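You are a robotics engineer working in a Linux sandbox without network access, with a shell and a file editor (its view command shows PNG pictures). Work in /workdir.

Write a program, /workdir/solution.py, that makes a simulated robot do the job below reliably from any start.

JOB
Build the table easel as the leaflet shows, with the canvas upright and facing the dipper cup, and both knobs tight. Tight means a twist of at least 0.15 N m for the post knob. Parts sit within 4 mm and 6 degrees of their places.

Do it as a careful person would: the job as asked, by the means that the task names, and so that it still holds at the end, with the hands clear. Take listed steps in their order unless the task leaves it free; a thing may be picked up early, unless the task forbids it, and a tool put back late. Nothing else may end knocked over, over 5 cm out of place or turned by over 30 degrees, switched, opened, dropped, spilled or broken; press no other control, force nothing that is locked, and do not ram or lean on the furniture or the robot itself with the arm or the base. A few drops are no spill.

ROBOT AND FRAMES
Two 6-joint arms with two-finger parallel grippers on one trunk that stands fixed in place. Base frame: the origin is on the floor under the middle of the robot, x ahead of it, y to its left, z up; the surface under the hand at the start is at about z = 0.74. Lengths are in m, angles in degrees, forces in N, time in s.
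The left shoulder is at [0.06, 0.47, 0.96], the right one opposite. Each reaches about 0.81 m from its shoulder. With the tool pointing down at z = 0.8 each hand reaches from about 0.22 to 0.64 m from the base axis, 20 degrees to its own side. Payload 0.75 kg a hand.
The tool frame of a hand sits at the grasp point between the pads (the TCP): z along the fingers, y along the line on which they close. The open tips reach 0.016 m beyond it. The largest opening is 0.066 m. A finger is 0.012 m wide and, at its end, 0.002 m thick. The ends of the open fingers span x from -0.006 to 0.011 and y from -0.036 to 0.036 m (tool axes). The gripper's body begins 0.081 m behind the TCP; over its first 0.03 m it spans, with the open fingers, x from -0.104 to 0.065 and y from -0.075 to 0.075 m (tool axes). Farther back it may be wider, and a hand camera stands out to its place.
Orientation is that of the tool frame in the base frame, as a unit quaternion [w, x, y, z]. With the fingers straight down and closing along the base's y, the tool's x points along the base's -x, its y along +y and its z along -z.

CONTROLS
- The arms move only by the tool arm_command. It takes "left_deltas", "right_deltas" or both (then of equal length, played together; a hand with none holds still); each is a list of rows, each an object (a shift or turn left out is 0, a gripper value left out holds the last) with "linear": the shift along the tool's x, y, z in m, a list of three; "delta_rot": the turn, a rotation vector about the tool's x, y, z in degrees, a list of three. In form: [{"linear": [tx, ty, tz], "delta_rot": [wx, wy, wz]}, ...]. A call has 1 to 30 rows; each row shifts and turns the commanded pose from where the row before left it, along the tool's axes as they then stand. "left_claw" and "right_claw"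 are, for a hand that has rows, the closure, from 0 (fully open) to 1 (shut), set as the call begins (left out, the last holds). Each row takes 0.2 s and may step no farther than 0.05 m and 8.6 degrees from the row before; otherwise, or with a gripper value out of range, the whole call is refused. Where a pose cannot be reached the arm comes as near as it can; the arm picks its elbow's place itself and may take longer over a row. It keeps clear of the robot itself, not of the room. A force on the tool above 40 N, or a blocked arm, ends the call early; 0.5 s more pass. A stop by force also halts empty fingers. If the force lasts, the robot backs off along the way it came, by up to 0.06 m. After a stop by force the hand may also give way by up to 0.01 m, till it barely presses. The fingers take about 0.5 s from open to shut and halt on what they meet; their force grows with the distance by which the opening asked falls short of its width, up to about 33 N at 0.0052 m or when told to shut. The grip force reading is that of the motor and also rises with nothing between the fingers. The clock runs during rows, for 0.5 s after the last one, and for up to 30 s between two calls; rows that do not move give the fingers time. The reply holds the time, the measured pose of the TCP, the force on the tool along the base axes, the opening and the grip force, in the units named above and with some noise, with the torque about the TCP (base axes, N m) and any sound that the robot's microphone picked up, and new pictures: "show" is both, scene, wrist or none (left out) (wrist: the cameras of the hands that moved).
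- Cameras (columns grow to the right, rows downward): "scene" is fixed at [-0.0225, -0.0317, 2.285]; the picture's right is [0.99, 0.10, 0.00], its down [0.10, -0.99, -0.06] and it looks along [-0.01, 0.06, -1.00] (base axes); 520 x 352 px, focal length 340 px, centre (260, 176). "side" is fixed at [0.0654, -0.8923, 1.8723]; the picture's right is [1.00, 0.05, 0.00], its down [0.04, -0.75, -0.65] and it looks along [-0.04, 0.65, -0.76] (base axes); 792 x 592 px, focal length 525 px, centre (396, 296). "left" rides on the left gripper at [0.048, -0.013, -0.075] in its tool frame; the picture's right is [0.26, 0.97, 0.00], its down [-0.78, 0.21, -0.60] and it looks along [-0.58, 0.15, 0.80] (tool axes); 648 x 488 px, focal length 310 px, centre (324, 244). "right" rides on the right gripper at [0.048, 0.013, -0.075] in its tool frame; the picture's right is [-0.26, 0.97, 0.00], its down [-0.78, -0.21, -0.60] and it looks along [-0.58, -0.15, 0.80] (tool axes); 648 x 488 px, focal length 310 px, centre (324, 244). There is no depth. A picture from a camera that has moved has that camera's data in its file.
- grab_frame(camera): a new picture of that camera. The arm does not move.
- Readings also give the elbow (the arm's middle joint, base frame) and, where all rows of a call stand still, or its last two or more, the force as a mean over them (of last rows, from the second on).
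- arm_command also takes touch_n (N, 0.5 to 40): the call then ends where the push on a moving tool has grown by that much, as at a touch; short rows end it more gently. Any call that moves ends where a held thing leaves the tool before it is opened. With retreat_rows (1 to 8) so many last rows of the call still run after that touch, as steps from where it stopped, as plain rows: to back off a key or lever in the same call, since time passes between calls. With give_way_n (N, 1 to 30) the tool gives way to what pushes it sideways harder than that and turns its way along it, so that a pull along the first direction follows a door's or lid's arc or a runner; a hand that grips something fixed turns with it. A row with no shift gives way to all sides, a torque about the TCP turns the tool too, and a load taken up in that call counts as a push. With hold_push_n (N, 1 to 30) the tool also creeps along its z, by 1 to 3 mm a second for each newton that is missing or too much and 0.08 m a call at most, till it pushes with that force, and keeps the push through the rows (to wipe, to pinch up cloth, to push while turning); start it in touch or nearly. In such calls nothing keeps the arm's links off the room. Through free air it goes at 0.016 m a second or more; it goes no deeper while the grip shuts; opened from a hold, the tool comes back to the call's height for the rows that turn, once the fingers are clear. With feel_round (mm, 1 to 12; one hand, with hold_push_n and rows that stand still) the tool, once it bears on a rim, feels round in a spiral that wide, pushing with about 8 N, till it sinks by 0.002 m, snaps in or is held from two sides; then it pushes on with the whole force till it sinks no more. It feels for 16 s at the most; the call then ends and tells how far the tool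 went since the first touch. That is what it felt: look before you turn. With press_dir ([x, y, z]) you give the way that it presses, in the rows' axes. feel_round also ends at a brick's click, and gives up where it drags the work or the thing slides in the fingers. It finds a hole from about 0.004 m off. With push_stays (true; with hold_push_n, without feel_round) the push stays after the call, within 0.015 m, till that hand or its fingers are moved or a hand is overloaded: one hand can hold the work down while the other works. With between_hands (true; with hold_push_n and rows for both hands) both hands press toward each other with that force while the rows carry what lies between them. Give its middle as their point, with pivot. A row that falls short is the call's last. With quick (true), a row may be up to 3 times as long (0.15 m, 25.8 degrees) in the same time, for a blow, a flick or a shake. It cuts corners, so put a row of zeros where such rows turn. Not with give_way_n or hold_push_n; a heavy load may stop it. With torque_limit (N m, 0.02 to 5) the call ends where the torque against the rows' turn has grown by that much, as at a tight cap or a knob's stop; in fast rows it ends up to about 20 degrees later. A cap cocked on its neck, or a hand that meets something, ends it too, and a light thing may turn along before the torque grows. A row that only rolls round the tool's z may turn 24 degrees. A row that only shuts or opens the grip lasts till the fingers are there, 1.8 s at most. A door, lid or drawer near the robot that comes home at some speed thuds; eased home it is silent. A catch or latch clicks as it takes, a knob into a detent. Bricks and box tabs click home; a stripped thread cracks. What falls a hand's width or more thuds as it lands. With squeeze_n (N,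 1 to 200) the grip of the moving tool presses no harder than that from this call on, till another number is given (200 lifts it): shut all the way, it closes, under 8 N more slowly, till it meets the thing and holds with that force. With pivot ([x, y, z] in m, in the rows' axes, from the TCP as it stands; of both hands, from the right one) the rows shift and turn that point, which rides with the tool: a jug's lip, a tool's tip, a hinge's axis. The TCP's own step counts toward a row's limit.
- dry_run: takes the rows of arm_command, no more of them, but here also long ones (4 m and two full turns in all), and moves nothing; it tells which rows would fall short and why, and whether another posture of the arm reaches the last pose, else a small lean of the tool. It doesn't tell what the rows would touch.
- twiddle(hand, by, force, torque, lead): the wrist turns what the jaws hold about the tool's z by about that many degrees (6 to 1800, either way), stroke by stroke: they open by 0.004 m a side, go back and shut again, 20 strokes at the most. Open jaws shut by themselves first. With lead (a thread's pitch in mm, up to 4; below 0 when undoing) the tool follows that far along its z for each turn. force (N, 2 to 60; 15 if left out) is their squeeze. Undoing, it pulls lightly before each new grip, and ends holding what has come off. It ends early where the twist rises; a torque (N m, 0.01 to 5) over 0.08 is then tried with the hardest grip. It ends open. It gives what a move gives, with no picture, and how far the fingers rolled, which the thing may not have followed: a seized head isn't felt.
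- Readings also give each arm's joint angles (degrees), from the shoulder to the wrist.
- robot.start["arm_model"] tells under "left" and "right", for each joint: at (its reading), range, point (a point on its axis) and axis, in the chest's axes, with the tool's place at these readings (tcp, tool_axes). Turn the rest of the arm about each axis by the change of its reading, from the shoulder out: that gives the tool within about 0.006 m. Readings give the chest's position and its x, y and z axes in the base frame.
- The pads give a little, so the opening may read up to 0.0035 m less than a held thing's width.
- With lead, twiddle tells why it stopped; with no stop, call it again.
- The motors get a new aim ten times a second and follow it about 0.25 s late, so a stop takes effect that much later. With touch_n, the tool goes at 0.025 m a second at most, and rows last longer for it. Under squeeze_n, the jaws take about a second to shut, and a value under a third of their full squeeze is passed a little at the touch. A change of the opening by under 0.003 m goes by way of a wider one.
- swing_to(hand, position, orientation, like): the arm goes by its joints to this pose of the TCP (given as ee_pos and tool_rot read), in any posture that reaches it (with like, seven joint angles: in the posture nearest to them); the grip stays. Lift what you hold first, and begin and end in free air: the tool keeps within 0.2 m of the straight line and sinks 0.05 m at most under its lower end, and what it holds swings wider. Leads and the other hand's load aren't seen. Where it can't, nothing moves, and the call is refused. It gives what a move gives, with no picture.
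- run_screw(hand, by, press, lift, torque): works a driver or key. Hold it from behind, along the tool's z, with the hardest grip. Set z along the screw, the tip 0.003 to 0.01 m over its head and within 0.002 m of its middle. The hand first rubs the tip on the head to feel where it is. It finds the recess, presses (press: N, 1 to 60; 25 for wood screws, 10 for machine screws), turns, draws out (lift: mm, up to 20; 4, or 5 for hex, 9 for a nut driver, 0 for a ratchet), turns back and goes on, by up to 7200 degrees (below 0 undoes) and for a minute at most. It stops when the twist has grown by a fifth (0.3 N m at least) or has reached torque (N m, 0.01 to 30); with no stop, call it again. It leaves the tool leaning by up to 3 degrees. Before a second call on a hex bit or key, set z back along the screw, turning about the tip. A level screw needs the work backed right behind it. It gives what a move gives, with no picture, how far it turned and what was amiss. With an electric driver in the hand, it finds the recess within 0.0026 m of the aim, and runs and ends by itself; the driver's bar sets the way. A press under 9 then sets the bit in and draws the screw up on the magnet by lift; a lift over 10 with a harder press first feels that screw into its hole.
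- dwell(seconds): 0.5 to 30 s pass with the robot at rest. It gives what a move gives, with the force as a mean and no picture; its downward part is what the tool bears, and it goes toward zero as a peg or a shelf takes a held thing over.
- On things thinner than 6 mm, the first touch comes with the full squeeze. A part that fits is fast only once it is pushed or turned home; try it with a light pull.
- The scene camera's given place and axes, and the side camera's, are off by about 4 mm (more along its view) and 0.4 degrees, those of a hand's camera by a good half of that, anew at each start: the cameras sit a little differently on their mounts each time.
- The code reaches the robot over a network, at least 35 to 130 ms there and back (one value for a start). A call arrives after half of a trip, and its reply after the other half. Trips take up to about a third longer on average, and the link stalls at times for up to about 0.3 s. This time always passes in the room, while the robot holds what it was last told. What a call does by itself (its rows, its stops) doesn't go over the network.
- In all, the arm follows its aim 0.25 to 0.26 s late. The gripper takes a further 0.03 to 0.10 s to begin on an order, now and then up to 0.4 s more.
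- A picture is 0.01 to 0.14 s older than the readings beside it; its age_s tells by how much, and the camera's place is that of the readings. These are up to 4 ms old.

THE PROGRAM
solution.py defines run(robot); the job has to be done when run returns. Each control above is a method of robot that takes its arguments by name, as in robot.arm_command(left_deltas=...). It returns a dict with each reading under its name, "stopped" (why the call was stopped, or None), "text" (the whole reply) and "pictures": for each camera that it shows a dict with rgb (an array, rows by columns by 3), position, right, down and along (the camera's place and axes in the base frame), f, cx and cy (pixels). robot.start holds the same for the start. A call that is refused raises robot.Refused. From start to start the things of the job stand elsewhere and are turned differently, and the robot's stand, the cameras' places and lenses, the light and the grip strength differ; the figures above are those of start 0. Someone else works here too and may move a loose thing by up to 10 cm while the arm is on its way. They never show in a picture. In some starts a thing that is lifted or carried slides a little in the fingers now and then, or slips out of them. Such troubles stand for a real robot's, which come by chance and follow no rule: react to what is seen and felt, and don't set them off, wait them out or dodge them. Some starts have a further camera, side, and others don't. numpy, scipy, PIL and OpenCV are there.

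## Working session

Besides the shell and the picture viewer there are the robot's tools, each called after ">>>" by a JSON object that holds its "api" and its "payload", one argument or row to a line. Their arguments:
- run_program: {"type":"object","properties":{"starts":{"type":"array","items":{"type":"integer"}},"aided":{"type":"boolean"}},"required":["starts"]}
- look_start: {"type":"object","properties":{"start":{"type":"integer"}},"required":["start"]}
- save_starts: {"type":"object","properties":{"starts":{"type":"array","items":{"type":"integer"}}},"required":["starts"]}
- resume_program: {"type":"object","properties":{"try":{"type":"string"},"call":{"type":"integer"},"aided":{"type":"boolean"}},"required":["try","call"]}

Start 0 reads:
time: 0.0
left_ee_pos: [0.3056, 0.1781, 1.0636]
left_tool_rot: [-0.005, 0.001, 1.0, 0.006]
left_ft_force: [0.9, -0.4, 0.1]
left_wrist_torque: [-0.02, 0.01, -0.02]
left_gripper_width: 0.0661
left_grasp_force: 0.0
left_joint angles: [49.9, 4.9, 0.0, 83.3, -0.1, 92.6, 49.8]
left_elbow: [0.1141, 0.4043, 1.2539]
right_ee_pos: [0.3878, -0.1534, 0.9743]
right_tool_rot: [-0.004, -0.002, 1.0, -0.005]
right_ft_force: [-0.3, -0.8, 1.1]
right_wrist_torque: [0.01, 0.02, -0.02]
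right_gripper_width: 0.066
right_grasp_force: 0.0
right_joint angles: [44.1, 20.7, 0.0, 78.0, -0.1, 82.1, 43.9]
right_elbow: [0.1772, -0.357, 1.2185]
chest position: [-0.0, 0.0002, 0.96]
chest axes: [[1.0, 0.0004, 0.0], [-0.0004, 1.0, 0.0], [0.0, 0.0, 1.0]]
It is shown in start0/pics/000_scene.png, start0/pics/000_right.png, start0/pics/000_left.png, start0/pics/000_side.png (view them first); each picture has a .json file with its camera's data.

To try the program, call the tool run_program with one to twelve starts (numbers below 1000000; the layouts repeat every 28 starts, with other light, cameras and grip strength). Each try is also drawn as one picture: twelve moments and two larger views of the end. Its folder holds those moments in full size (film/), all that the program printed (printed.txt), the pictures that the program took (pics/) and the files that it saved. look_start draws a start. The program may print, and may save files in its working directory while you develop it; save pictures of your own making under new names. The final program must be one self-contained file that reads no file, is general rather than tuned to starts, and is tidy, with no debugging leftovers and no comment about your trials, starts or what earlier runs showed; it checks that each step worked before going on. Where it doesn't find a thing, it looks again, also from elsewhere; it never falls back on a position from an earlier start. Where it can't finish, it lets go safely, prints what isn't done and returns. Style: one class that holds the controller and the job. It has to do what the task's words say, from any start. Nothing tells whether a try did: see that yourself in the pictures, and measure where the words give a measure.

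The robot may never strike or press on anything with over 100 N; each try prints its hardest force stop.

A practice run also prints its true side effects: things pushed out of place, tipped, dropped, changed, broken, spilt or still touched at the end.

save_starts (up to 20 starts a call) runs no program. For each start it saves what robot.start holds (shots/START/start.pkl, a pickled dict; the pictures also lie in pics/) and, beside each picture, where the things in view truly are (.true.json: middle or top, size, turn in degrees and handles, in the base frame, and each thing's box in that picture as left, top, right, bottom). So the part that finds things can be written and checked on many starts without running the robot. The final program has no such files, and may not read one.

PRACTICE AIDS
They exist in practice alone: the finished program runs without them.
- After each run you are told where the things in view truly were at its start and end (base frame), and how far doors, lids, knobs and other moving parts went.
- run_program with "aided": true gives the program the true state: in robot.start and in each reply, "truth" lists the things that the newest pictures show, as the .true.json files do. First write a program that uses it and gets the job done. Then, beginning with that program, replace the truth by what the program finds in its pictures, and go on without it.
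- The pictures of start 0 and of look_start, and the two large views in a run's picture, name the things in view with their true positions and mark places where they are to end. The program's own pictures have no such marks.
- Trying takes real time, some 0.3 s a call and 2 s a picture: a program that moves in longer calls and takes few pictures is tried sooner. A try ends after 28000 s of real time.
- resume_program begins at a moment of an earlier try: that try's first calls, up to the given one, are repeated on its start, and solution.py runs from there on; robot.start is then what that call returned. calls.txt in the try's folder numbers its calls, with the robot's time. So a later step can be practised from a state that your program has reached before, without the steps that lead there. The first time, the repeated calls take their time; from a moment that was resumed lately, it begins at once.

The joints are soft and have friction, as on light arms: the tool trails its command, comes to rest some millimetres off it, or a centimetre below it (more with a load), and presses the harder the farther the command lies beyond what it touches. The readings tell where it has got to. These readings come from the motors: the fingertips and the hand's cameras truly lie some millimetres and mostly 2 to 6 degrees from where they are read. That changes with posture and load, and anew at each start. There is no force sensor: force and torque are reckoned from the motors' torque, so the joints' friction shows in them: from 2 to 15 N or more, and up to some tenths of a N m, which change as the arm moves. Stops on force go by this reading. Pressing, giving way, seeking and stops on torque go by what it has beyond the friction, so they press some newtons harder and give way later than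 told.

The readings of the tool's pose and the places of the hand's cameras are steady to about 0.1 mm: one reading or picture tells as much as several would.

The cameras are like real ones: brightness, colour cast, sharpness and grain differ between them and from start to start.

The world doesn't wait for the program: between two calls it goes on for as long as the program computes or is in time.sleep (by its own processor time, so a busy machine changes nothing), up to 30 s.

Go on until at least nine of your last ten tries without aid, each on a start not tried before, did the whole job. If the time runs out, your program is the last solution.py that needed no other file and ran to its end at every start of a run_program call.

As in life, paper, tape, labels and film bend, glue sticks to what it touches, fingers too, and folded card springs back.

```bash
cd /workdir; ls -laR . | head -60; nproc; free -g; python3 -c "import numpy, scipy, cv2, PIL; print(numpy.__version__, scipy.__version__, cv2.__version__, PIL.__version__)"; python3 --version
```

```text
.:
total 16
drwxr-xr-x  4 agent agent 4096 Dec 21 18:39 .
drwxr-xr-x 22 root  root  4096 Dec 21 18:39 ..
drwxr-xr-x  2 agent agent 4096 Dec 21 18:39 pics
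drwxr-xr-x  3 agent agent 4096 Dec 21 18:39 start0

./pics:
total 8
drwxr-xr-x 2 agent agent 4096 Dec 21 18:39 .
drwxr-xr-x 4 agent agent 4096 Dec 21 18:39 ..

./start0:
total 12
drwxr-xr-x 3 agent agent 4096 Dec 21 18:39 .
drwxr-xr-x 4 agent agent 4096 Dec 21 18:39 ..
drwxr-xr-x 2 agent agent 4096 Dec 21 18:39 pics

./start0/pics:
total 1860
drwxr-xr-x 2 agent agent   4096 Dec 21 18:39 .
drwxr-xr-x 3 agent agent   4096 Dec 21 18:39 ..
-rw-r--r-- 1 agent agent    197 Jan  1  1970 000_left.json
-rw-r--r-- 1 agent agent 432503 Jan  1  1970 000_left.png
-rw-r--r-- 1 agent agent    200 Jan  1  1970 000_right.json
-rw-r--r-- 1 agent agent 422146 Jan  1  1970 000_right.png
-rw-r--r-- 1 agent agent    198 Jan  1  1970 000_scene.json
-rw-r--r-- 1 agent agent 288037 Jan  1  1970 000_scene.png
-rw-r--r-- 1 agent agent    197 Jan  1  1970 000_side.json
-rw-r--r-- 1 agent agent 726835 Jan  1  1970 000_side.png
2
               total        used        free      shared  buff/cache   available
Mem:               3           0           3           0           0           3
Swap:              0           0           0
2.3.5 1.16.1 4.12.0 12.3.0
Python 3.13.15
```

View /workdir/start0/pics/000_scene.png

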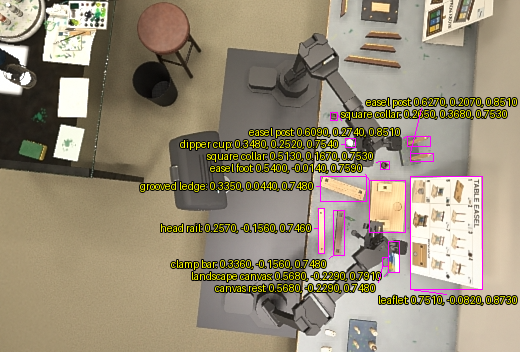

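View /workdir/start0/pics/000_side.png

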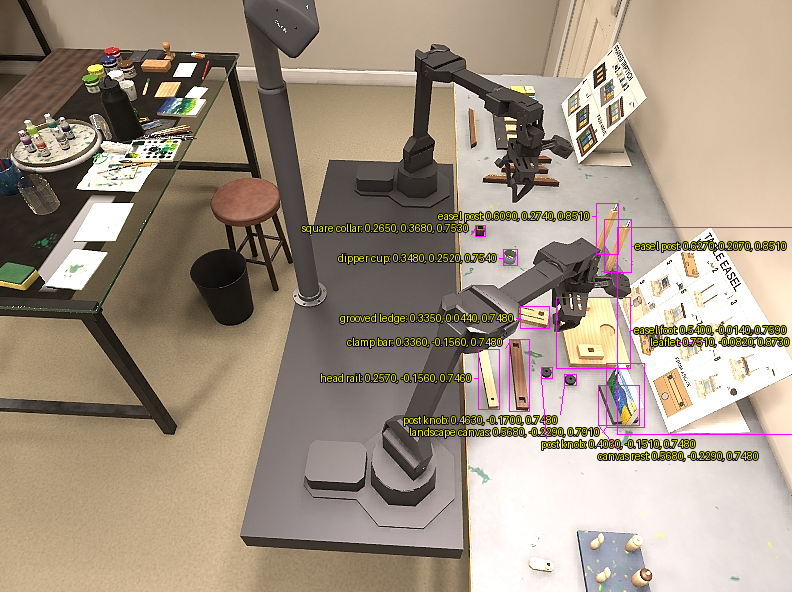

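View /workdir/start0/pics/000_left.png

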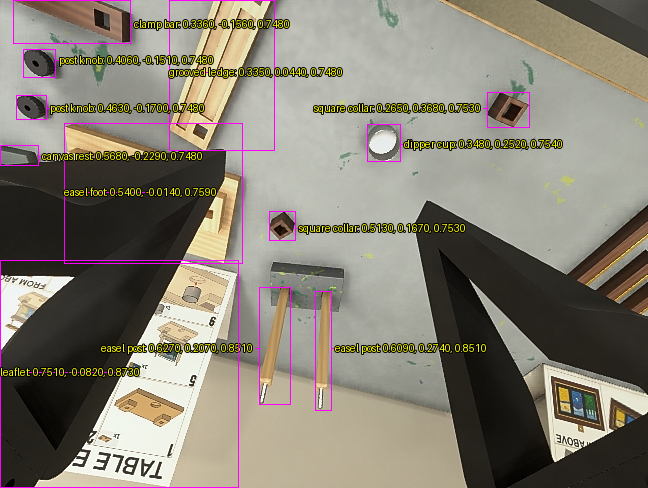

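View /workdir/start0/pics/000_right.png

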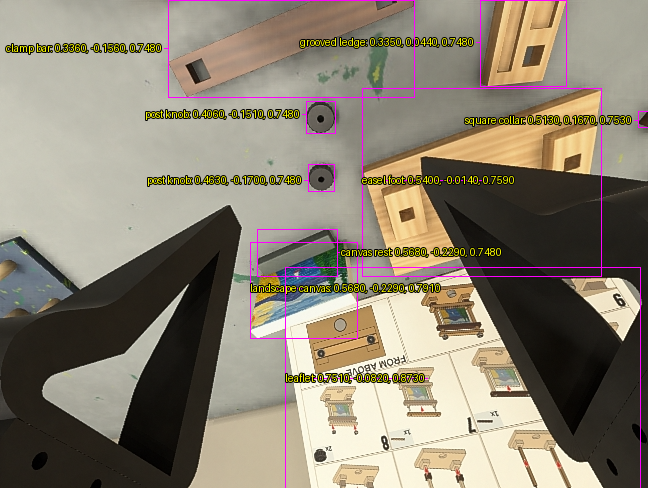

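>>> {"api": "save_starts", "payload": {
  "starts": [0,1,2,3,4,5,6,7,8,9,10,11,12,13]
}}

```text
shots/0: start.pkl, pics/000_scene.true.json, pics/000_right.true.json, pics/000_left.true.json, pics/000_side.true.json
shots/1: start.pkl, pics/000_scene.true.json, pics/000_right.true.json, pics/000_left.true.json, pics/000_side.true.json
shots/2: start.pkl, pics/000_scene.true.json, pics/000_right.true.json, pics/000_left.true.json, pics/000_side.true.json
shots/3: start.pkl, pics/000_scene.true.json, pics/000_right.true.json, pics/000_left.true.json, pics/000_side.true.json
shots/4: start.pkl, pics/000_scene.true.json, pics/000_right.true.json, pics/000_left.true.json, pics/000_side.true.json
shots/5: start.pkl, pics/000_scene.true.json, pics/000_right.true.json, pics/000_left.true.json, pics/000_side.true.json
shots/6: start.pkl, pics/000_scene.true.json, pics/000_right.true.json, pics/000_left.true.json, pics/000_side.true.json
shots/7: start.pkl, pics/000_scene.true.json, pics/000_right.true.json, pics/000_left.true.json, pics/000_side.true.json
shots/8: start.pkl, pics/000_scene.true.json, pics/000_right.true.json, pics/000_left.true.json, pics/000_side.true.json
shots/9: start.pkl, pics/000_scene.true.json, pics/000_right.true.json, pics/000_left.true.json, pics/000_side.true.json
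shots/10: start.pkl, pics/000_scene.true.json, pics/000_right.true.json, pics/000_left.true.json, pics/000_side.true.json
shots/11: start.pkl, pics/000_scene.true.json, pics/000_right.true.json, pics/000_left.true.json, pics/000_side.true.json
shots/12: start.pkl, pics/000_scene.true.json, pics/000_right.true.json, pics/000_left.true.json, pics/000_side.true.json
shots/13: start.pkl, pics/000_scene.true.json, pics/000_right.true.json, pics/000_left.true.json, pics/000_side.true.json
```

```bash
cd /workdir; cat start0/pics/*.json; ls -R shots | head -40
```

```text
{"position": [0.259, 0.1643, 1.1381], "right": [-0.2539, 0.9671, 0.0144], "down": [0.7804, 0.1961, 0.5937], "along": [0.5714, 0.1619, -0.8045], "f": 309.7, "cx": 324.0, "cy": 244.0, "age_s": 0.092}{"position": [0.3411, -0.1392, 1.0493], "right": [0.2541, 0.9672, -0.0117], "down": [0.7804, -0.1979, 0.5931], "along": [0.5713, -0.1597, -0.805], "f": 309.7, "cx": 324.0, "cy": 244.0, "age_s": 0.111}{"position": [-0.0225, -0.0317, 2.285], "right": [0.9948, 0.1015, 0.0], "down": [0.1013, -0.9929, -0.0621], "along": [-0.0063, 0.0618, -0.9981], "f": 339.7, "cx": 260.0, "cy": 176.0, "age_s": 0.111}{"position": [0.0654, -0.8923, 1.8723], "right": [0.9985, 0.0542, 0.0], "down": [0.041, -0.7546, -0.6549], "along": [-0.0355, 0.6539, -0.7557], "f": 524.8, "cx": 396.0, "cy": 296.0, "age_s": 0.098}shots:
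0
1
10
11
12
13
2
3
4
5
6
7
8
9

shots/0:
pics
start.pkl

shots/0/pics:
000_left.json
000_left.png
000_left.true.json
000_right.json
000_right.png
000_right.true.json
000_scene.json
000_scene.png
000_scene.true.json
000_side.json
000_side.png
000_side.true.json

shots/1:
pics
start.pkl

shots/1/pics:
000_left.json
```

```bash
cd /workdir; cat shots/0/pics/000_side.true.json; echo; python3 -c "
import pickle
d=pickle.load(open('shots/0/start.pkl','rb'))
for k,v in d.items():
    if k=='pictures':
        for c,p in v.items(): print(c,{a:(b if a!='rgb' else b.shape) for a,b in p.items()})
    else: print(k,':',v)
"
```

```text
{"time_s": 0.0, "things": [{"name": "easel foot", "centre": [0.54, -0.014, 0.759], "size": [0.22, 0.15, 0.038], "yaw": 92.0, "tilt": 0, "foot_top_z": [0.74, 0.778], "box": [556, 297, 630, 368]}, {"name": "easel post", "centre": [0.609, 0.274, 0.851], "size": [0.014, 0.014, 0.21], "yaw": -75.0, "tilt": 0, "foot_top_z": [0.746, 0.956], "box": [596, 203, 618, 254]}, {"name": "square collar", "centre": [0.265, 0.368, 0.753], "size": [0.026, 0.026, 0.026], "yaw": 90.0, "tilt": 0, "foot_top_z": [0.74, 0.766], "box": [475, 225, 485, 236]}, {"name": "easel post", "centre": [0.627, 0.207, 0.851], "size": [0.014, 0.014, 0.21], "yaw": -75.0, "tilt": 0, "foot_top_z": [0.746, 0.956], "box": [604, 219, 631, 272]}, {"name": "square collar", "centre": [0.513, 0.167, 0.753], "size": [0.026, 0.026, 0.026], "yaw": -35.0, "tilt": 0, "foot_top_z": [0.74, 0.766]}, {"name": "grooved ledge", "centre": [0.335, 0.044, 0.748], "size": [0.2, 0.048, 0.016], "yaw": -13.0, "tilt": 0, "foot_top_z": [0.74, 0.756], "box": [520, 306, 549, 328]}, {"name": "landscape canvas", "centre": [0.568, -0.229, 0.791], "size": [0.12, 0.016, 0.09], "yaw": -82.0, "tilt": 0, "foot_top_z": [0.746,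 0.836], "box": [606, 363, 644, 427]}, {"name": "clamp bar", "centre": [0.336, -0.156, 0.748], "size": [0.2, 0.028, 0.016], "yaw": -90.0, "tilt": 0, "foot_top_z": [0.74, 0.756], "box": [509, 339, 529, 411]}, {"name": "head rail", "centre": [0.257, -0.156, 0.746], "size": [0.2, 0.024, 0.012], "yaw": 97.0, "tilt": 0, "foot_top_z": [0.74, 0.752], "box": [478, 349, 499, 409]}, {"name": "dipper cup", "centre": [0.348, 0.252, 0.754], "size": [0.038, 0.038, 0.028], "yaw": -31.0, "tilt": 0, "foot_top_z": [0.74, 0.768], "box": [503, 249, 517, 265]}, {"name": "post knob", "centre": [0.463, -0.17, 0.748], "size": [0.026, 0.026, 0.016], "yaw": 167.0, "tilt": 0, "foot_top_z": [0.74, 0.756], "box": [564, 374, 576, 385]}, {"name": "post knob", "centre": [0.406, -0.151, 0.748], "size": [0.026, 0.026, 0.016], "yaw": -161.0, "tilt": 0, "foot_top_z": [0.74, 0.756], "box": [541, 367, 552, 378]}, {"name": "canvas rest", "centre": [0.568, -0.229, 0.748], "size": [0.1, 0.06, 0.016], "yaw": -82.0, "tilt": 0, "foot_top_z": [0.74, 0.756], "box": [598, 385, 639, 425]}, {"name": "leaflet", "centre": [0.751, -0.082, 0.873], "size": [0.42, 0.193, 0.265], "yaw": -86.0, "tilt": 0, "foot_top_z": [0.74, 1.005], "box": [617, 227, 792, 434]}]}
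stopped : None
text : time: 0.0
left_ee_pos: [0.3056, 0.1781, 1.0636]
left_tool_rot: [-0.005, 0.001, 1.0, 0.006]
left_ft_force: [0.9, -0.4, 0.1]
left_wrist_torque: [-0.02, 0.01, -0.02]
left_gripper_width: 0.0661
left_grasp_force: 0.0
left_joint angles: [49.9, 4.9, 0.0, 83.3, -0.1, 92.6, 49.8]
left_elbow: [0.1141, 0.4043, 1.2539]
right_ee_pos: [0.3878, -0.1534, 0.9743]
right_tool_rot: [-0.004, -0.002, 1.0, -0.005]
right_ft_force: [-0.3, -0.8, 1.1]
right_wrist_torque: [0.01, 0.02, -0.02]
right_gripper_width: 0.066
right_grasp_force: 0.0
right_joint angles: [44.1, 20.7, 0.0, 78.0, -0.1, 82.1, 43.9]
right_elbow: [0.1772, -0.357, 1.2185]
chest position: [-0.0, 0.0002, 0.96]
chest axes: [[1.0, 0.0004, 0.0], [-0.0004, 1.0, 0.0], [0.0, 0.0, 1.0]]
time : 0.0
left_ee_pos : [0.3056, 0.1781, 1.0636]
left_tool_rot : [-0.005, 0.001, 1.0, 0.006]
left_ft_force : [0.9, -0.4, 0.1]
left_wrist_torque : [-0.02, 0.01, -0.02]
left_gripper_width : 0.0661
left_grasp_force : 0.0
left_joint angles : [49.9, 4.9, 0.0, 83.3, -0.1, 92.6, 49.8]
left_elbow : [0.1141, 0.4043, 1.2539]
right_ee_pos : [0.3878, -0.1534, 0.9743]
right_tool_rot : [-0.004, -0.002, 1.0, -0.005]
right_ft_force : [-0.3, -0.8, 1.1]
right_wrist_torque : [0.01, 0.02, -0.02]
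right_gripper_width : 0.066
right_grasp_force : 0.0
right_joint angles : [44.1, 20.7, 0.0, 78.0, -0.1, 82.1, 43.9]
right_elbow : [0.1772, -0.357, 1.2185]
chest position : [-0.0, 0.0002, 0.96]
chest axes : [[1.0, 0.0004, 0.0], [-0.0004, 1.0, 0.0], [0.0, 0.0, 1.0]]
scene {'position': array([-0.0225, -0.0317,  2.285 ]), 'right': array([0.9948, 0.1015, 0.    ]), 'down': array([ 0.1013, -0.9929, -0.0621]), 'along': array([-0.0063,  0.0618, -0.9981]), 'f': 339.7, 'cx': 260.0, 'cy': 176.0, 'age_s': 0.111, 'rgb': (352, 520, 3)}
right {'position': array([ 0.3411, -0.1392,  1.0493]), 'right': array([ 0.2541,  0.9672, -0.0117]), 'down': array([ 0.7804, -0.1979,  0.5931]), 'along': array([ 0.5713, -0.1597, -0.805 ]), 'f': 309.7, 'cx': 324.0, 'cy': 244.0, 'age_s': 0.111, 'rgb': (488, 648, 3)}
left {'position': array([0.259 , 0.1643, 1.1381]), 'right': array([-0.2539,  0.9671,  0.0144]), 'down': array([0.7804, 0.1961, 0.5937]), 'along': array([ 0.5714,  0.1619, -0.8045]), 'f': 309.7, 'cx': 324.0, 'cy': 244.0, 'age_s': 0.092, 'rgb': (488, 648, 3)}
side {'position': array([ 0.0654, -0.8923,  1.8723]), 'right': array([0.9985, 0.0542, 0.    ]), 'down': array([ 0.041 , -0.7546, -0.6549]), 'along': array([-0.0355,  0.6539, -0.7557]), 'f': 524.8, 'cx': 396.0, 'cy': 296.0, 'age_s': 0.098, 'rgb': (592, 792, 3)}
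arm_model : {'left': {'at': [49.95, 4.86, 0.0, 83.35, -0.05, 92.65, 49.8], 'range': [[-175.0, 175.0], [-104.0, 70.0], [0.0, 0.0], [2.0, 178.0], [-175.0, 175.0], [-105.0, 126.0], [-175.0, 175.0]], 'point': [[0.06, 0.47, -0.048], [0.06, 0.47, 0.0], [0.06, 0.47, 0.0], [0.1146, 0.4051, 0.2939], [0.2432, 0.2521, 0.3001], [0.3075, 0.1756, 0.3032], [0.3066, 0.1769, 0.1985]], 'axis': [[0.0, 0.0, -1.0], [0.7654, 0.6435, 0.0], [0.0, 0.0, 0.0], [0.7654, 0.6435, 0.0], [-0.6432, 0.7651, -0.0312], [0.7654, 0.6435, 0.0009], [0.009, -0.0121, 0.9999]], 'slides': [False, False, False, False, False, False, False], 'tcp': [0.3058, 0.178, 0.1035], 'tool_axes': [[-1.0, 0.0016, 0.0082], [0.0017, 0.9999, 0.0121], [-0.0082, 0.0121, -0.9999]]}, 'right': {'at': [44.08, 20.71, 0.0, 78.04, -0.1, 82.07, 43.9], 'range': [[-175.0, 175.0], [-104.0, 70.0], [0.0, 0.0], [2.0, 178.0], [-175.0, 175.0], [-105.0, 126.0], [-175.0, 175.0]], 'point': [[0.06, -0.47, -0.0481], [0.06, -0.47, 0.0], [0.06, -0.47, 0.0], [0.1762, -0.3575, 0.2596], [0.3182, -0.22, 0.2291], [0.3892, -0.1512, 0.2139], [0.3883, -0.1524, 0.1092]], 'axis': [[0.0, 0.0, 1.0], [-0.6957, 0.7184, 0.0], [0.0, 0.0, 0.0], [-0.6957, 0.7184, 0.0], [0.71, 0.6876, -0.1521], [-0.6958, 0.7182, -0.0018], [-0.009, -0.0112, -0.9999]], 'slides': [False, False, False, False, False, False, False], 'tcp': [0.3875, -0.1534, 0.0142], 'tool_axes': [[-1.0, -0.0026, 0.0082], [-0.0026, 0.9999, -0.0111], [-0.0082, -0.0112, -0.9999]]}}
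```

View /workdir/shots/0/pics/000_side.png

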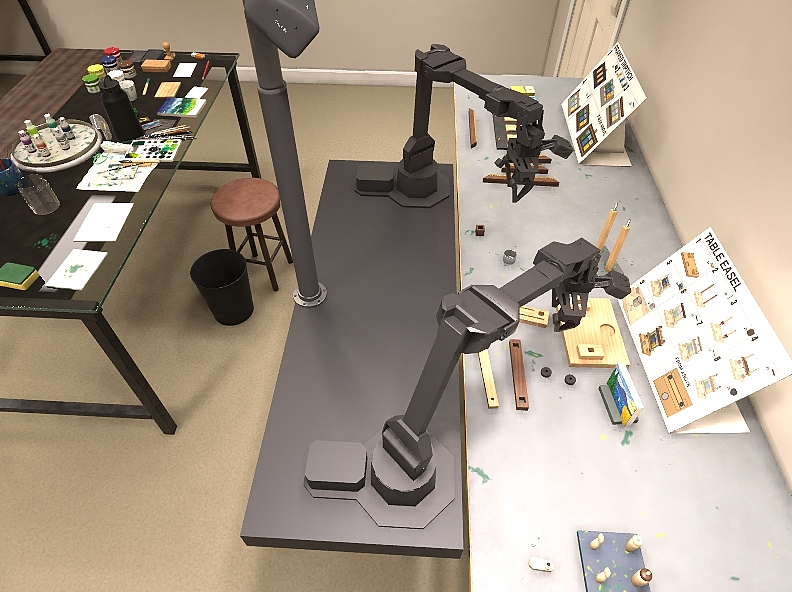

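>>> {"api": "save_starts", "payload": {
  "starts": [14,15,16,17,18,19,20,21,22,23,24,25,26,27]
}}

```text
shots/14: start.pkl, pics/000_scene.true.json, pics/000_right.true.json, pics/000_left.true.json, pics/000_side.true.json
shots/15: start.pkl, pics/000_scene.true.json, pics/000_right.true.json, pics/000_left.true.json, pics/000_side.true.json
shots/16: start.pkl, pics/000_scene.true.json, pics/000_right.true.json, pics/000_left.true.json, pics/000_side.true.json
shots/17: start.pkl, pics/000_scene.true.json, pics/000_right.true.json, pics/000_left.true.json, pics/000_side.true.json
shots/18: start.pkl, pics/000_scene.true.json, pics/000_right.true.json, pics/000_left.true.json, pics/000_side.true.json
shots/19: start.pkl, pics/000_scene.true.json, pics/000_right.true.json, pics/000_left.true.json, pics/000_side.true.json
shots/20: start.pkl, pics/000_scene.true.json, pics/000_right.true.json, pics/000_left.true.json, pics/000_side.true.json
shots/21: start.pkl, pics/000_scene.true.json, pics/000_right.true.json, pics/000_left.true.json, pics/000_side.true.json
shots/22: start.pkl, pics/000_scene.true.json, pics/000_right.true.json, pics/000_left.true.json, pics/000_side.true.json
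shots/23: start.pkl, pics/000_scene.true.json, pics/000_right.true.json, pics/000_left.true.json, pics/000_side.true.json
shots/24: start.pkl, pics/000_scene.true.json, pics/000_right.true.json, pics/000_left.true.json, pics/000_side.true.json
shots/25: start.pkl, pics/000_scene.true.json, pics/000_right.true.json, pics/000_left.true.json, pics/000_side.true.json
shots/26: start.pkl, pics/000_scene.true.json, pics/000_right.true.json, pics/000_left.true.json, pics/000_side.true.json
shots/27: start.pkl, pics/000_scene.true.json, pics/000_right.true.json, pics/000_left.true.json, pics/000_side.true.json
```

```bash
cd /workdir; mkdir -p tools view; cat > tools/lay.py <<'E'
import json,glob,pickle,sys
import numpy as np
def truth(s):
    T={}
    out=[]
    for f in glob.glob(f'/workdir/shots/{s}/pics/*.true.json'):
        for t in json.load(open(f))['things']:
            k=(t['name'],tuple(t['centre']))
            if k not in T: T[k]=t
    return list(T.values())
if __name__=='__main__':
  for s in range(28):
    try: d=pickle.load(open(f'/workdir/shots/{s}/start.pkl','rb'))
    except: continue
    print('==',s,list(d['pictures']),d['left_ee_pos'],d['right_ee_pos'],d['chest position'], d['arm_model']['left']['point'][1])
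    if s<6:
      for t in sorted(truth(s),key=lambda t:t['name']): print('   ',t['name'],t['centre'],t['size'],t['yaw'],t['tilt'], {k:v for k,v in t.items() if k not in('name','centre','size','yaw','tilt','box')})
E
python3 tools/lay.py
```

```text
== 0 ['scene', 'right', 'left', 'side'] [0.3056, 0.1781, 1.0636] [0.3878, -0.1534, 0.9743] [-0.0, 0.0002, 0.96] [0.06, 0.47, 0.0]
    canvas rest [0.568, -0.229, 0.748] [0.1, 0.06, 0.016] -82.0 0 {'foot_top_z': [0.74, 0.756]}
    clamp bar [0.336, -0.156, 0.748] [0.2, 0.028, 0.016] -90.0 0 {'foot_top_z': [0.74, 0.756]}
    dipper cup [0.348, 0.252, 0.754] [0.038, 0.038, 0.028] -31.0 0 {'foot_top_z': [0.74, 0.768]}
    easel foot [0.54, -0.014, 0.759] [0.22, 0.15, 0.038] 92.0 0 {'foot_top_z': [0.74, 0.778]}
    easel post [0.609, 0.274, 0.851] [0.014, 0.014, 0.21] -75.0 0 {'foot_top_z': [0.746, 0.956]}
    easel post [0.627, 0.207, 0.851] [0.014, 0.014, 0.21] -75.0 0 {'foot_top_z': [0.746, 0.956]}
    grooved ledge [0.335, 0.044, 0.748] [0.2, 0.048, 0.016] -13.0 0 {'foot_top_z': [0.74, 0.756]}
    head rail [0.257, -0.156, 0.746] [0.2, 0.024, 0.012] 97.0 0 {'foot_top_z': [0.74, 0.752]}
    landscape canvas [0.568, -0.229, 0.791] [0.12, 0.016, 0.09] -82.0 0 {'foot_top_z': [0.746, 0.836]}
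    leaflet [0.751, -0.082, 0.873] [0.42, 0.193, 0.265] -86.0 0 {'foot_top_z': [0.74, 1.005]}
    post knob [0.463, -0.17, 0.748] [0.026, 0.026, 0.016] 167.0 0 {'foot_top_z': [0.74, 0.756]}
    post knob [0.406, -0.151, 0.748] [0.026, 0.026, 0.016] -161.0 0 {'foot_top_z': [0.74, 0.756]}
    square collar [0.265, 0.368, 0.753] [0.026, 0.026, 0.026] 90.0 0 {'foot_top_z': [0.74, 0.766]}
    square collar [0.513, 0.167, 0.753] [0.026, 0.026, 0.026] -35.0 0 {'foot_top_z': [0.74, 0.766]}
== 1 ['scene', 'right', 'left', 'side'] [0.3088, 0.1721, 1.0596] [0.3376, -0.1002, 0.9741] [0.0001, -0.0001, 0.96] [0.06, 0.47, 0.0]
    canvas rest [0.509, -0.146, 0.748] [0.1, 0.06, 0.016] -73.0 0 {'foot_top_z': [0.74, 0.756]}
    clamp bar [0.368, -0.194, 0.748] [0.2, 0.028, 0.016] -96.0 0 {'foot_top_z': [0.74, 0.756]}
    dipper cup [0.288, 0.088, 0.754] [0.038, 0.038, 0.028] 148.0 0 {'foot_top_z': [0.74, 0.768]}
    easel foot [0.443, 0.043, 0.759] [0.22, 0.15, 0.038] -89.0 0 {'foot_top_z': [0.74, 0.778]}
    easel post [0.511, 0.36, 0.851] [0.014, 0.014, 0.21] -100.0 0 {'foot_top_z': [0.746, 0.956]}
    easel post [0.498, 0.291, 0.851] [0.014, 0.014, 0.21] -100.0 0 {'foot_top_z': [0.746, 0.956]}
    grooved ledge [0.374, 0.4, 0.748] [0.2, 0.048, 0.016] -91.0 0 {'foot_top_z': [0.74, 0.756]}
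    head rail [0.289, -0.165, 0.746] [0.2, 0.024, 0.012] 96.0 0 {'foot_top_z': [0.74, 0.752]}
    landscape canvas [0.509, -0.146, 0.791] [0.12, 0.016, 0.09] -73.0 0 {'foot_top_z': [0.746, 0.836]}
    leaflet [0.759, -0.028, 0.873] [0.42, 0.193, 0.265] -84.0 0 {'foot_top_z': [0.74, 1.005]}
    post holder [0.505, 0.325, 0.753] [0.12, 0.08, 0.026] -100.0 0 {'foot_top_z': [0.74, 0.766]}
    post knob [0.585, 0.032, 0.748] [0.026, 0.026, 0.016] -165.0 0 {'foot_top_z': [0.74, 0.756]}
    post knob [0.515, -0.34, 0.748] [0.026, 0.026, 0.016] 47.0 0 {'foot_top_z': [0.74, 0.756]}
    square collar [0.673, 0.261, 0.753] [0.026, 0.026, 0.026] 124.0 0 {'foot_top_z': [0.74, 0.766]}
    square collar [0.592, 0.186, 0.753] [0.026, 0.026, 0.026] 128.0 0 {'foot_top_z': [0.74, 0.766]}
== 2 ['scene', 'right', 'left', 'side'] [0.3633, 0.2066, 1.0214] [0.2723, -0.0956, 1.0849] [-0.0, -0.0, 0.9599] [0.06, 0.47, 0.0]
    canvas rest [0.519, -0.185, 0.748] [0.1, 0.06, 0.016] -92.0 0 {'foot_top_z': [0.74, 0.756]}
    clamp bar [0.473, -0.321, 0.748] [0.2, 0.028, 0.016] 163.0 0 {'foot_top_z': [0.74, 0.756]}
    dipper cup [0.224, 0.194, 0.754] [0.038, 0.038, 0.028] 30.0 0 {'foot_top_z': [0.74, 0.768]}
    easel foot [0.369, 0.048, 0.759] [0.22, 0.15, 0.038] -103.0 0 {'foot_top_z': [0.74, 0.778]}
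    easel post [0.58, 0.251, 0.851] [0.014, 0.014, 0.21] -107.0 0 {'foot_top_z': [0.746, 0.956]}
    easel post [0.559, 0.184, 0.851] [0.014, 0.014, 0.21] -107.0 0 {'foot_top_z': [0.746, 0.956]}
    grooved ledge [0.377, 0.399, 0.748] [0.2, 0.048, 0.016] 48.0 0 {'foot_top_z': [0.74, 0.756]}
    head rail [0.286, -0.153, 0.746] [0.2, 0.024, 0.012] -171.0 0 {'foot_top_z': [0.74, 0.752]}
    landscape canvas [0.519, -0.185, 0.791] [0.12, 0.016, 0.09] -92.0 0 {'foot_top_z': [0.746, 0.836]}
    post holder [0.57, 0.217, 0.753] [0.12, 0.08, 0.026] -107.0 0 {'foot_top_z': [0.74, 0.766]}
    post knob [0.526, -0.069, 0.748] [0.026, 0.026, 0.016] 117.0 0 {'foot_top_z': [0.74, 0.756]}
    post knob [0.515, -0.015, 0.748] [0.026, 0.026, 0.016] -76.0 0 {'foot_top_z': [0.74, 0.756]}
    square collar [0.46, 0.269, 0.753] [0.026, 0.026, 0.026] -157.0 0 {'foot_top_z': [0.74, 0.766]}
    square collar [0.376, 0.229, 0.753] [0.026, 0.026, 0.026] -143.0 0 {'foot_top_z': [0.74, 0.766]}
== 3 ['scene', 'right', 'left', 'side'] [0.3354, 0.1105, 1.0357] [0.2646, -0.1146, 1.0816] [0.0001, -0.0002, 0.96] [0.06, 0.47, 0.0]
    clamp bar [0.322, -0.292, 0.748] [0.2, 0.028, 0.016] -71.0 0 {'foot_top_z': [0.74, 0.756]}
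    dipper cup [0.388, -0.034, 0.754] [0.038, 0.038, 0.028] -76.0 0 {'foot_top_z': [0.74, 0.768]}
    easel foot [0.57, 0.024, 0.759] [0.22, 0.15, 0.038] -84.0 0 {'foot_top_z': [0.74, 0.778]}
    easel post [0.59, 0.298, 0.851] [0.014, 0.014, 0.21] -84.0 0 {'foot_top_z': [0.746, 0.956]}
    easel post [0.598, 0.228, 0.851] [0.014, 0.014, 0.21] -84.0 0 {'foot_top_z': [0.746, 0.956]}
    grooved ledge [0.379, 0.313, 0.748] [0.2, 0.048, 0.016] 61.0 0 {'foot_top_z': [0.74, 0.756]}
    head rail [0.418, -0.178, 0.746] [0.2, 0.024, 0.012] 93.0 0 {'foot_top_z': [0.74, 0.752]}
    landscape canvas [0.589, -0.217, 0.791] [0.12, 0.016, 0.09] -72.0 0 {'foot_top_z': [0.746, 0.836]}
    post holder [0.594, 0.263, 0.753] [0.12, 0.08, 0.026] -84.0 0 {'foot_top_z': [0.74, 0.766]}
    post knob [0.305, -0.09, 0.748] [0.026, 0.026, 0.016] 98.0 0 {'foot_top_z': [0.74, 0.756]}
    post knob [0.664, -0.225, 0.748] [0.026, 0.026, 0.016] 2.0 0 {'foot_top_z': [0.74, 0.756]}
    square collar [0.508, 0.336, 0.753] [0.026, 0.026, 0.026] -13.0 0 {'foot_top_z': [0.74, 0.766]}
    square collar [0.371, 0.13, 0.753] [0.026, 0.026, 0.026] 59.0 0 {'foot_top_z': [0.74, 0.766]}
== 4 ['scene', 'right', 'left', 'side'] [0.3685, 0.196, 0.9992] [0.2796, -0.0719, 1.0653] [0.0003, -0.0, 0.9599] [0.06, 0.47, 0.0]
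    canvas rest [0.382, -0.222, 0.748] [0.1, 0.06, 0.016] -104.0 0 {'foot_top_z': [0.74, 0.756]}
    clamp bar [0.286, -0.305, 0.748] [0.2, 0.028, 0.016] 86.0 0 {'foot_top_z': [0.74, 0.756]}
    dipper cup [0.286, 0.15, 0.754] [0.038, 0.038, 0.028] -8.0 0 {'foot_top_z': [0.74, 0.768]}
    easel foot [0.416, 0.017, 0.759] [0.22, 0.15, 0.038] -93.0 0 {'foot_top_z': [0.74, 0.778]}
    easel post [0.436, 0.312, 0.851] [0.014, 0.014, 0.21] -96.0 0 {'foot_top_z': [0.746, 0.956]}
    easel post [0.429, 0.242, 0.851] [0.014, 0.014, 0.21] -96.0 0 {'foot_top_z': [0.746, 0.956]}
    grooved ledge [0.531, 0.395, 0.748] [0.2, 0.048, 0.016] -176.0 0 {'foot_top_z': [0.74, 0.756]}
    head rail [0.221, -0.195, 0.746] [0.2, 0.024, 0.012] -87.0 0 {'foot_top_z': [0.74, 0.752]}
    landscape canvas [0.382, -0.222, 0.791] [0.12, 0.016, 0.09] -104.0 0 {'foot_top_z': [0.746, 0.836]}
    post holder [0.433, 0.277, 0.753] [0.12, 0.08, 0.026] -96.0 0 {'foot_top_z': [0.74, 0.766]}
    post knob [0.55, -0.196, 0.748] [0.026, 0.026, 0.016] 68.0 0 {'foot_top_z': [0.74, 0.756]}
    post knob [0.283, 0.03, 0.748] [0.026, 0.026, 0.016] -137.0 0 {'foot_top_z': [0.74, 0.756]}
    square collar [0.525, 0.222, 0.753] [0.026, 0.026, 0.026] 107.0 0 {'foot_top_z': [0.74, 0.766]}
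    square collar [0.256, 0.269, 0.753] [0.026, 0.026, 0.026] -84.0 0 {'foot_top_z': [0.74, 0.766]}
== 5 ['scene', 'right', 'left', 'side'] [0.267, 0.1123, 1.0836] [0.2718, -0.0967, 1.0571] [-0.0001, -0.0, 0.9601] [0.06, 0.47, 0.0]
    canvas rest [0.44, -0.276, 0.748] [0.1, 0.06, 0.016] -109.0 0 {'foot_top_z': [0.74, 0.756]}
    clamp bar [0.511, -0.115, 0.748] [0.2, 0.028, 0.016] 178.0 0 {'foot_top_z': [0.74, 0.756]}
    dipper cup [0.341, 0.161, 0.754] [0.038, 0.038, 0.028] -79.0 0 {'foot_top_z': [0.74, 0.768]}
    easel foot [0.411, 0.011, 0.759] [0.22, 0.15, 0.038] 178.0 0 {'foot_top_z': [0.74, 0.778]}
    easel post [0.656, 0.217, 0.851] [0.014, 0.014, 0.21] -81.0 0 {'foot_top_z': [0.746, 0.956]}
    easel post [0.667, 0.148, 0.851] [0.014, 0.014, 0.21] -81.0 0 {'foot_top_z': [0.746, 0.956]}
    grooved ledge [0.464, 0.375, 0.748] [0.2, 0.048, 0.016] -89.0 0 {'foot_top_z': [0.74, 0.756]}
    head rail [0.352, -0.324, 0.746] [0.2, 0.024, 0.012] -91.0 0 {'foot_top_z': [0.74, 0.752]}
    landscape canvas [0.44, -0.276, 0.791] [0.12, 0.016, 0.09] -109.0 0 {'foot_top_z': [0.746, 0.836]}
    post knob [0.247, 0.048, 0.748] [0.026, 0.026, 0.016] -54.0 0 {'foot_top_z': [0.74, 0.756]}
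    post knob [0.536, -0.2, 0.748] [0.026, 0.026, 0.016] 110.0 0 {'foot_top_z': [0.74, 0.756]}
    square collar [0.595, 0.016, 0.753] [0.026, 0.026, 0.026] -18.0 0 {'foot_top_z': [0.74, 0.766]}
    square collar [0.249, 0.198, 0.753] [0.026, 0.026, 0.026] 64.0 0 {'foot_top_z': [0.74, 0.766]}
== 6 ['scene', 'right', 'left', 'side'] [0.27, 0.1019, 1.0639] [0.3247, -0.1383, 1.027] [-0.0001, 0.0001, 0.9598] [0.06, 0.47, 0.0]
== 7 ['scene', 'right', 'left', 'side'] [0.3183, 0.1533, 1.0179] [0.3356, -0.1071, 1.0117] [-0.0, -0.0001, 0.9599] [0.06, 0.47, 0.0]
== 8 ['scene', 'right', 'left', 'side'] [0.3271, 0.132, 1.0151] [0.3307, -0.1222, 1.0292] [0.0001, 0.0, 0.9601] [0.06, 0.47, 0.0]
== 9 ['scene', 'right', 'left', 'side'] [0.3114, 0.1683, 1.1037] [0.2745, -0.0878, 1.0526] [0.0002, -0.0, 0.9601] [0.06, 0.47, 0.0]
== 10 ['scene', 'right', 'left', 'side'] [0.2618, 0.1237, 1.0949] [0.3281, -0.1296, 1.0246] [0.0002, 0.0, 0.9599] [0.06, 0.47, 0.0]
== 11 ['scene', 'right', 'left', 'side'] [0.3407, 0.0888, 0.9738] [0.3381, -0.2457, 1.0597] [-0.0001, 0.0, 0.9599] [0.06, 0.47, 0.0]
== 12 ['scene', 'right', 'left', 'side'] [0.3041, 0.1809, 1.0704] [0.2766, -0.0805, 1.0564] [-0.0, -0.0, 0.9598] [0.06, 0.47, 0.0]
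== 13 ['scene', 'right', 'left', 'side'] [0.3259, 0.1357, 1.0359] [0.3288, -0.1278, 1.0577] [0.0001, 0.0001, 0.9601] [0.06, 0.47, 0.0]
== 14 ['scene', 'right', 'left', 'side'] [0.4036, 0.1833, 0.9737] [0.2733, -0.0925, 1.0566] [-0.0, 0.0001, 0.9599] [0.06, 0.47, 0.0]
== 15 ['scene', 'right', 'left', 'side'] [0.3527, 0.2246, 1.0637] [0.3267, -0.1335, 1.0478] [0.0001, 0.0001, 0.9601] [0.06, 0.47, 0.0]
== 16 ['scene', 'right', 'left', 'side'] [0.2677, 0.1098, 1.0615] [0.32, -0.1488, 1.0154] [0.0002, 0.0, 0.9599] [0.06, 0.47, 0.0]
== 17 ['scene', 'right', 'left', 'side'] [0.2799, 0.07, 1.0487] [0.3598, -0.2105, 1.0478] [0.0001, 0.0, 0.9599] [0.06, 0.47, 0.0]
== 18 ['scene', 'right', 'left', 'side'] [0.3385, 0.2448, 1.0017] [0.348, -0.0566, 1.0105] [0.0002, -0.0002, 0.9602] [0.06, 0.47, 0.0]
== 19 ['scene', 'right', 'left', 'side'] [0.3491, 0.2871, 1.0535] [0.2812, -0.0645, 1.0582] [-0.0, 0.0, 0.9599] [0.06, 0.47, 0.0]
== 20 ['scene', 'right', 'left', 'side'] [0.3707, 0.1914, 1.0184] [0.389, -0.1483, 0.9739] [0.0001, -0.0, 0.96] [0.06, 0.47, 0.0]
== 21 ['scene', 'right', 'left', 'side'] [0.4333, 0.3357, 1.0218] [0.2832, -0.057, 1.0592] [0.0001, -0.0002, 0.9598] [0.06, 0.47, 0.0]
== 22 ['scene', 'right', 'left', 'side'] [0.3784, 0.3056, 1.0056] [0.3448, -0.0703, 0.9734] [-0.0001, -0.0001, 0.96] [0.06, 0.47, 0.0]
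== 23 ['scene', 'right', 'left', 'side'] [0.3235, 0.2647, 1.0822] [0.2849, -0.0458, 1.0605] [0.0, 0.0, 0.9599] [0.06, 0.47, 0.0]
== 24 ['scene', 'right', 'left', 'side'] [0.324, 0.1406, 1.0016] [0.3213, -0.145, 1.006] [-0.0001, -0.0, 0.96] [0.06, 0.47, 0.0]
== 25 ['scene', 'right', 'left', 'side'] [0.3105, 0.169, 1.0852] [0.3386, -0.0955, 1.0157] [-0.0, -0.0001, 0.9599] [0.06, 0.47, 0.0]
== 26 ['scene', 'right', 'left', 'side'] [0.3879, 0.1529, 0.9744] [0.4254, -0.235, 0.9962] [-0.0, 0.0001, 0.9601] [0.06, 0.47, 0.0]
== 27 ['scene', 'right', 'left', 'side'] [0.3233, 0.1421, 1.0434] [0.3199, -0.1486, 1.0436] [0.0, 0.0002, 0.9601] [0.06, 0.47, 0.0]
```

```bash
cd /workdir; cat > tools/lay2.py <<'E'
import sys; sys.path.insert(0,'tools')
from lay import truth
import numpy as np, cv2
S=560
tiles=[]
col={'easel foot':(80,160,220),'easel post':(0,0,255),'square collar':(30,30,120),'grooved ledge':(0,200,200),'landscape canvas':(255,0,0),'clamp bar':(60,60,160),'head rail':(0,160,0),'dipper cup':(200,0,200),'post knob':(0,0,0),'canvas rest':(120,120,120),'post holder':(120,120,120),'leaflet':(200,200,200)}
for s in range(28):
    im=np.full((280,400,3),255,np.uint8)
    def P(x,y): return (int(200-y*360),int(280-(x-0.1)*360))
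    for t in truth(s):
        c=np.array(t['centre'][:2]);a=np.radians(t['yaw']);u=np.array([np.cos(a),np.sin(a)]);v=np.array([-u[1],u[0]])
        L,W=t['size'][:2]
        pts=np.array([P(*(c+i*u*L/2+j*v*W/2)) for i,j in((1,1),(1,-1),(-1,-1),(-1,1))])
        cv2.polylines(im,[pts],True,col.get(t['name'],(0,0,0)),1,cv2.LINE_AA)
        if t['name'] in('easel foot','landscape canvas','grooved ledge'): cv2.line(im,P(*c),P(*(c+v*W*0.7)),col[t['name']],1)
    cv2.putText(im,str(s),(5,20),0,0.7,(0,0,0),2); cv2.rectangle(im,(0,0),(399,279),(0,0,0))
    cv2.circle(im,P(0.1,0.47),4,(0,0,0),-1);cv2.circle(im,P(0.1,-0.47),4,(0,0,0),-1)
    tiles.append(im)
cv2.imwrite('view/lay.png',np.vstack([np.hstack(tiles[i*4:i*4+4]) for i in range(7)]))
import collections
R=collections.defaultdict(list)
for s in range(28):
    for t in truth(s): R[t['name']].append(t['centre'][:2]+[t['yaw']]+t['size'])
for k,v in R.items():
    v=np.array(v);print(k,len(v),v.min(0),v.max(0))
print([r[2] for r in R['easel foot']]); print([r[2] for r in R['landscape canvas']]);print([r[2] for r in R['post holder']])
E
python3 tools/lay2.py
```

```text
easel foot 28 [ 3.69e-01 -7.20e-02 -1.03e+02  2.20e-01  1.50e-01  3.80e-02] [5.70e-01 1.29e-01 1.79e+02 2.20e-01 1.50e-01 3.80e-02]
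easel post 56 [ 4.23e-01  7.50e-02 -1.18e+02  1.40e-02  1.40e-02  2.10e-01] [ 7.04e-01  4.04e-01 -5.50e+01  1.40e-02  1.40e-02  2.10e-01]
square collar 56 [ 2.22e-01 -1.22e-01 -1.79e+02  2.60e-02  2.60e-02  2.60e-02] [7.14e-01 4.67e-01 1.79e+02 2.60e-02 2.60e-02 2.60e-02]
grooved ledge 28 [ 2.27e-01 -6.90e-02 -1.76e+02  2.00e-01  4.80e-02  1.60e-02] [5.73e-01 4.50e-01 1.33e+02 2.00e-01 4.80e-02 1.60e-02]
landscape canvas 28 [ 3.82e-01 -3.43e-01 -1.09e+02  1.20e-01  1.60e-02  9.00e-02] [ 6.13e-01 -5.10e-02 -5.40e+01  1.20e-01  1.60e-02  9.00e-02]
clamp bar 28 [ 2.81e-01 -4.89e-01 -1.62e+02  2.00e-01  2.80e-02  1.60e-02] [6.41e-01 1.24e-01 1.78e+02 2.00e-01 2.80e-02 1.60e-02]
head rail 28 [ 1.92e-01 -3.39e-01 -1.71e+02  2.00e-01  2.40e-02  1.20e-02] [6.34e-01 2.00e-02 9.80e+01 2.00e-01 2.40e-02 1.20e-02]
dipper cup 28 [ 2.24e-01 -1.08e-01 -1.34e+02  3.80e-02  3.80e-02  2.80e-02] [5.55e-01 3.04e-01 1.75e+02 3.80e-02 3.80e-02 2.80e-02]
post knob 55 [ 1.98e-01 -4.32e-01 -1.78e+02  2.60e-02  2.60e-02  1.60e-02] [6.64e-01 1.43e-01 1.77e+02 2.60e-02 2.60e-02 1.60e-02]
canvas rest 27 [ 3.82e-01 -3.43e-01 -1.09e+02  1.00e-01  6.00e-02  1.60e-02] [ 6.13e-01 -5.10e-02 -5.40e+01  1.00e-01  6.00e-02  1.60e-02]
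leaflet 13 [  0.687  -0.311 -96.      0.42    0.193   0.265] [ 7.95e-01 -2.80e-02 -8.40e+01  4.20e-01  1.93e-01  2.65e-01]
post holder 26 [ 4.26e-01  1.08e-01 -1.18e+02  1.20e-01  8.00e-02  2.60e-02] [ 6.98e-01  3.69e-01 -5.50e+01  1.20e-01  8.00e-02  2.60e-02]
manikin forearm 1 [ 4.95e-01 -5.10e-01 -9.00e+01  1.70e-02  1.50e-02  6.50e-02] [ 4.95e-01 -5.10e-01 -9.00e+01  1.70e-02  1.50e-02  6.50e-02]
long frame moulding 1 [ 0.37   0.59  -2.     0.265  0.022  0.022] [ 0.37   0.59  -2.     0.265  0.022  0.022]
short frame moulding 1 [0.39  0.658 0.    0.167 0.022 0.022] [0.39  0.658 0.    0.167 0.022 0.022]
[92.0, -89.0, -103.0, -84.0, -93.0, 178.0, -90.0, -98.0, -92.0, -82.0, 178.0, -77.0, 174.0, 82.0, -80.0, 176.0, -5.0, 88.0, -86.0, -71.0, -85.0, 75.0, 179.0, -90.0, 94.0, -75.0, 88.0, -84.0]
[-82.0, -73.0, -92.0, -72.0, -104.0, -109.0, -54.0, -85.0, -62.0, -108.0, -93.0, -93.0, -107.0, -72.0, -100.0, -65.0, -82.0, -100.0, -100.0, -91.0, -94.0, -78.0, -92.0, -79.0, -86.0, -108.0, -99.0, -81.0]
[-100.0, -107.0, -84.0, -96.0, -67.0, -85.0, -79.0, -95.0, -75.0, -80.0, -55.0, -61.0, -100.0, -91.0, -71.0, -79.0, -99.0, -98.0, -82.0, -90.0, -80.0, -95.0, -60.0, -79.0, -118.0, -70.0]
```

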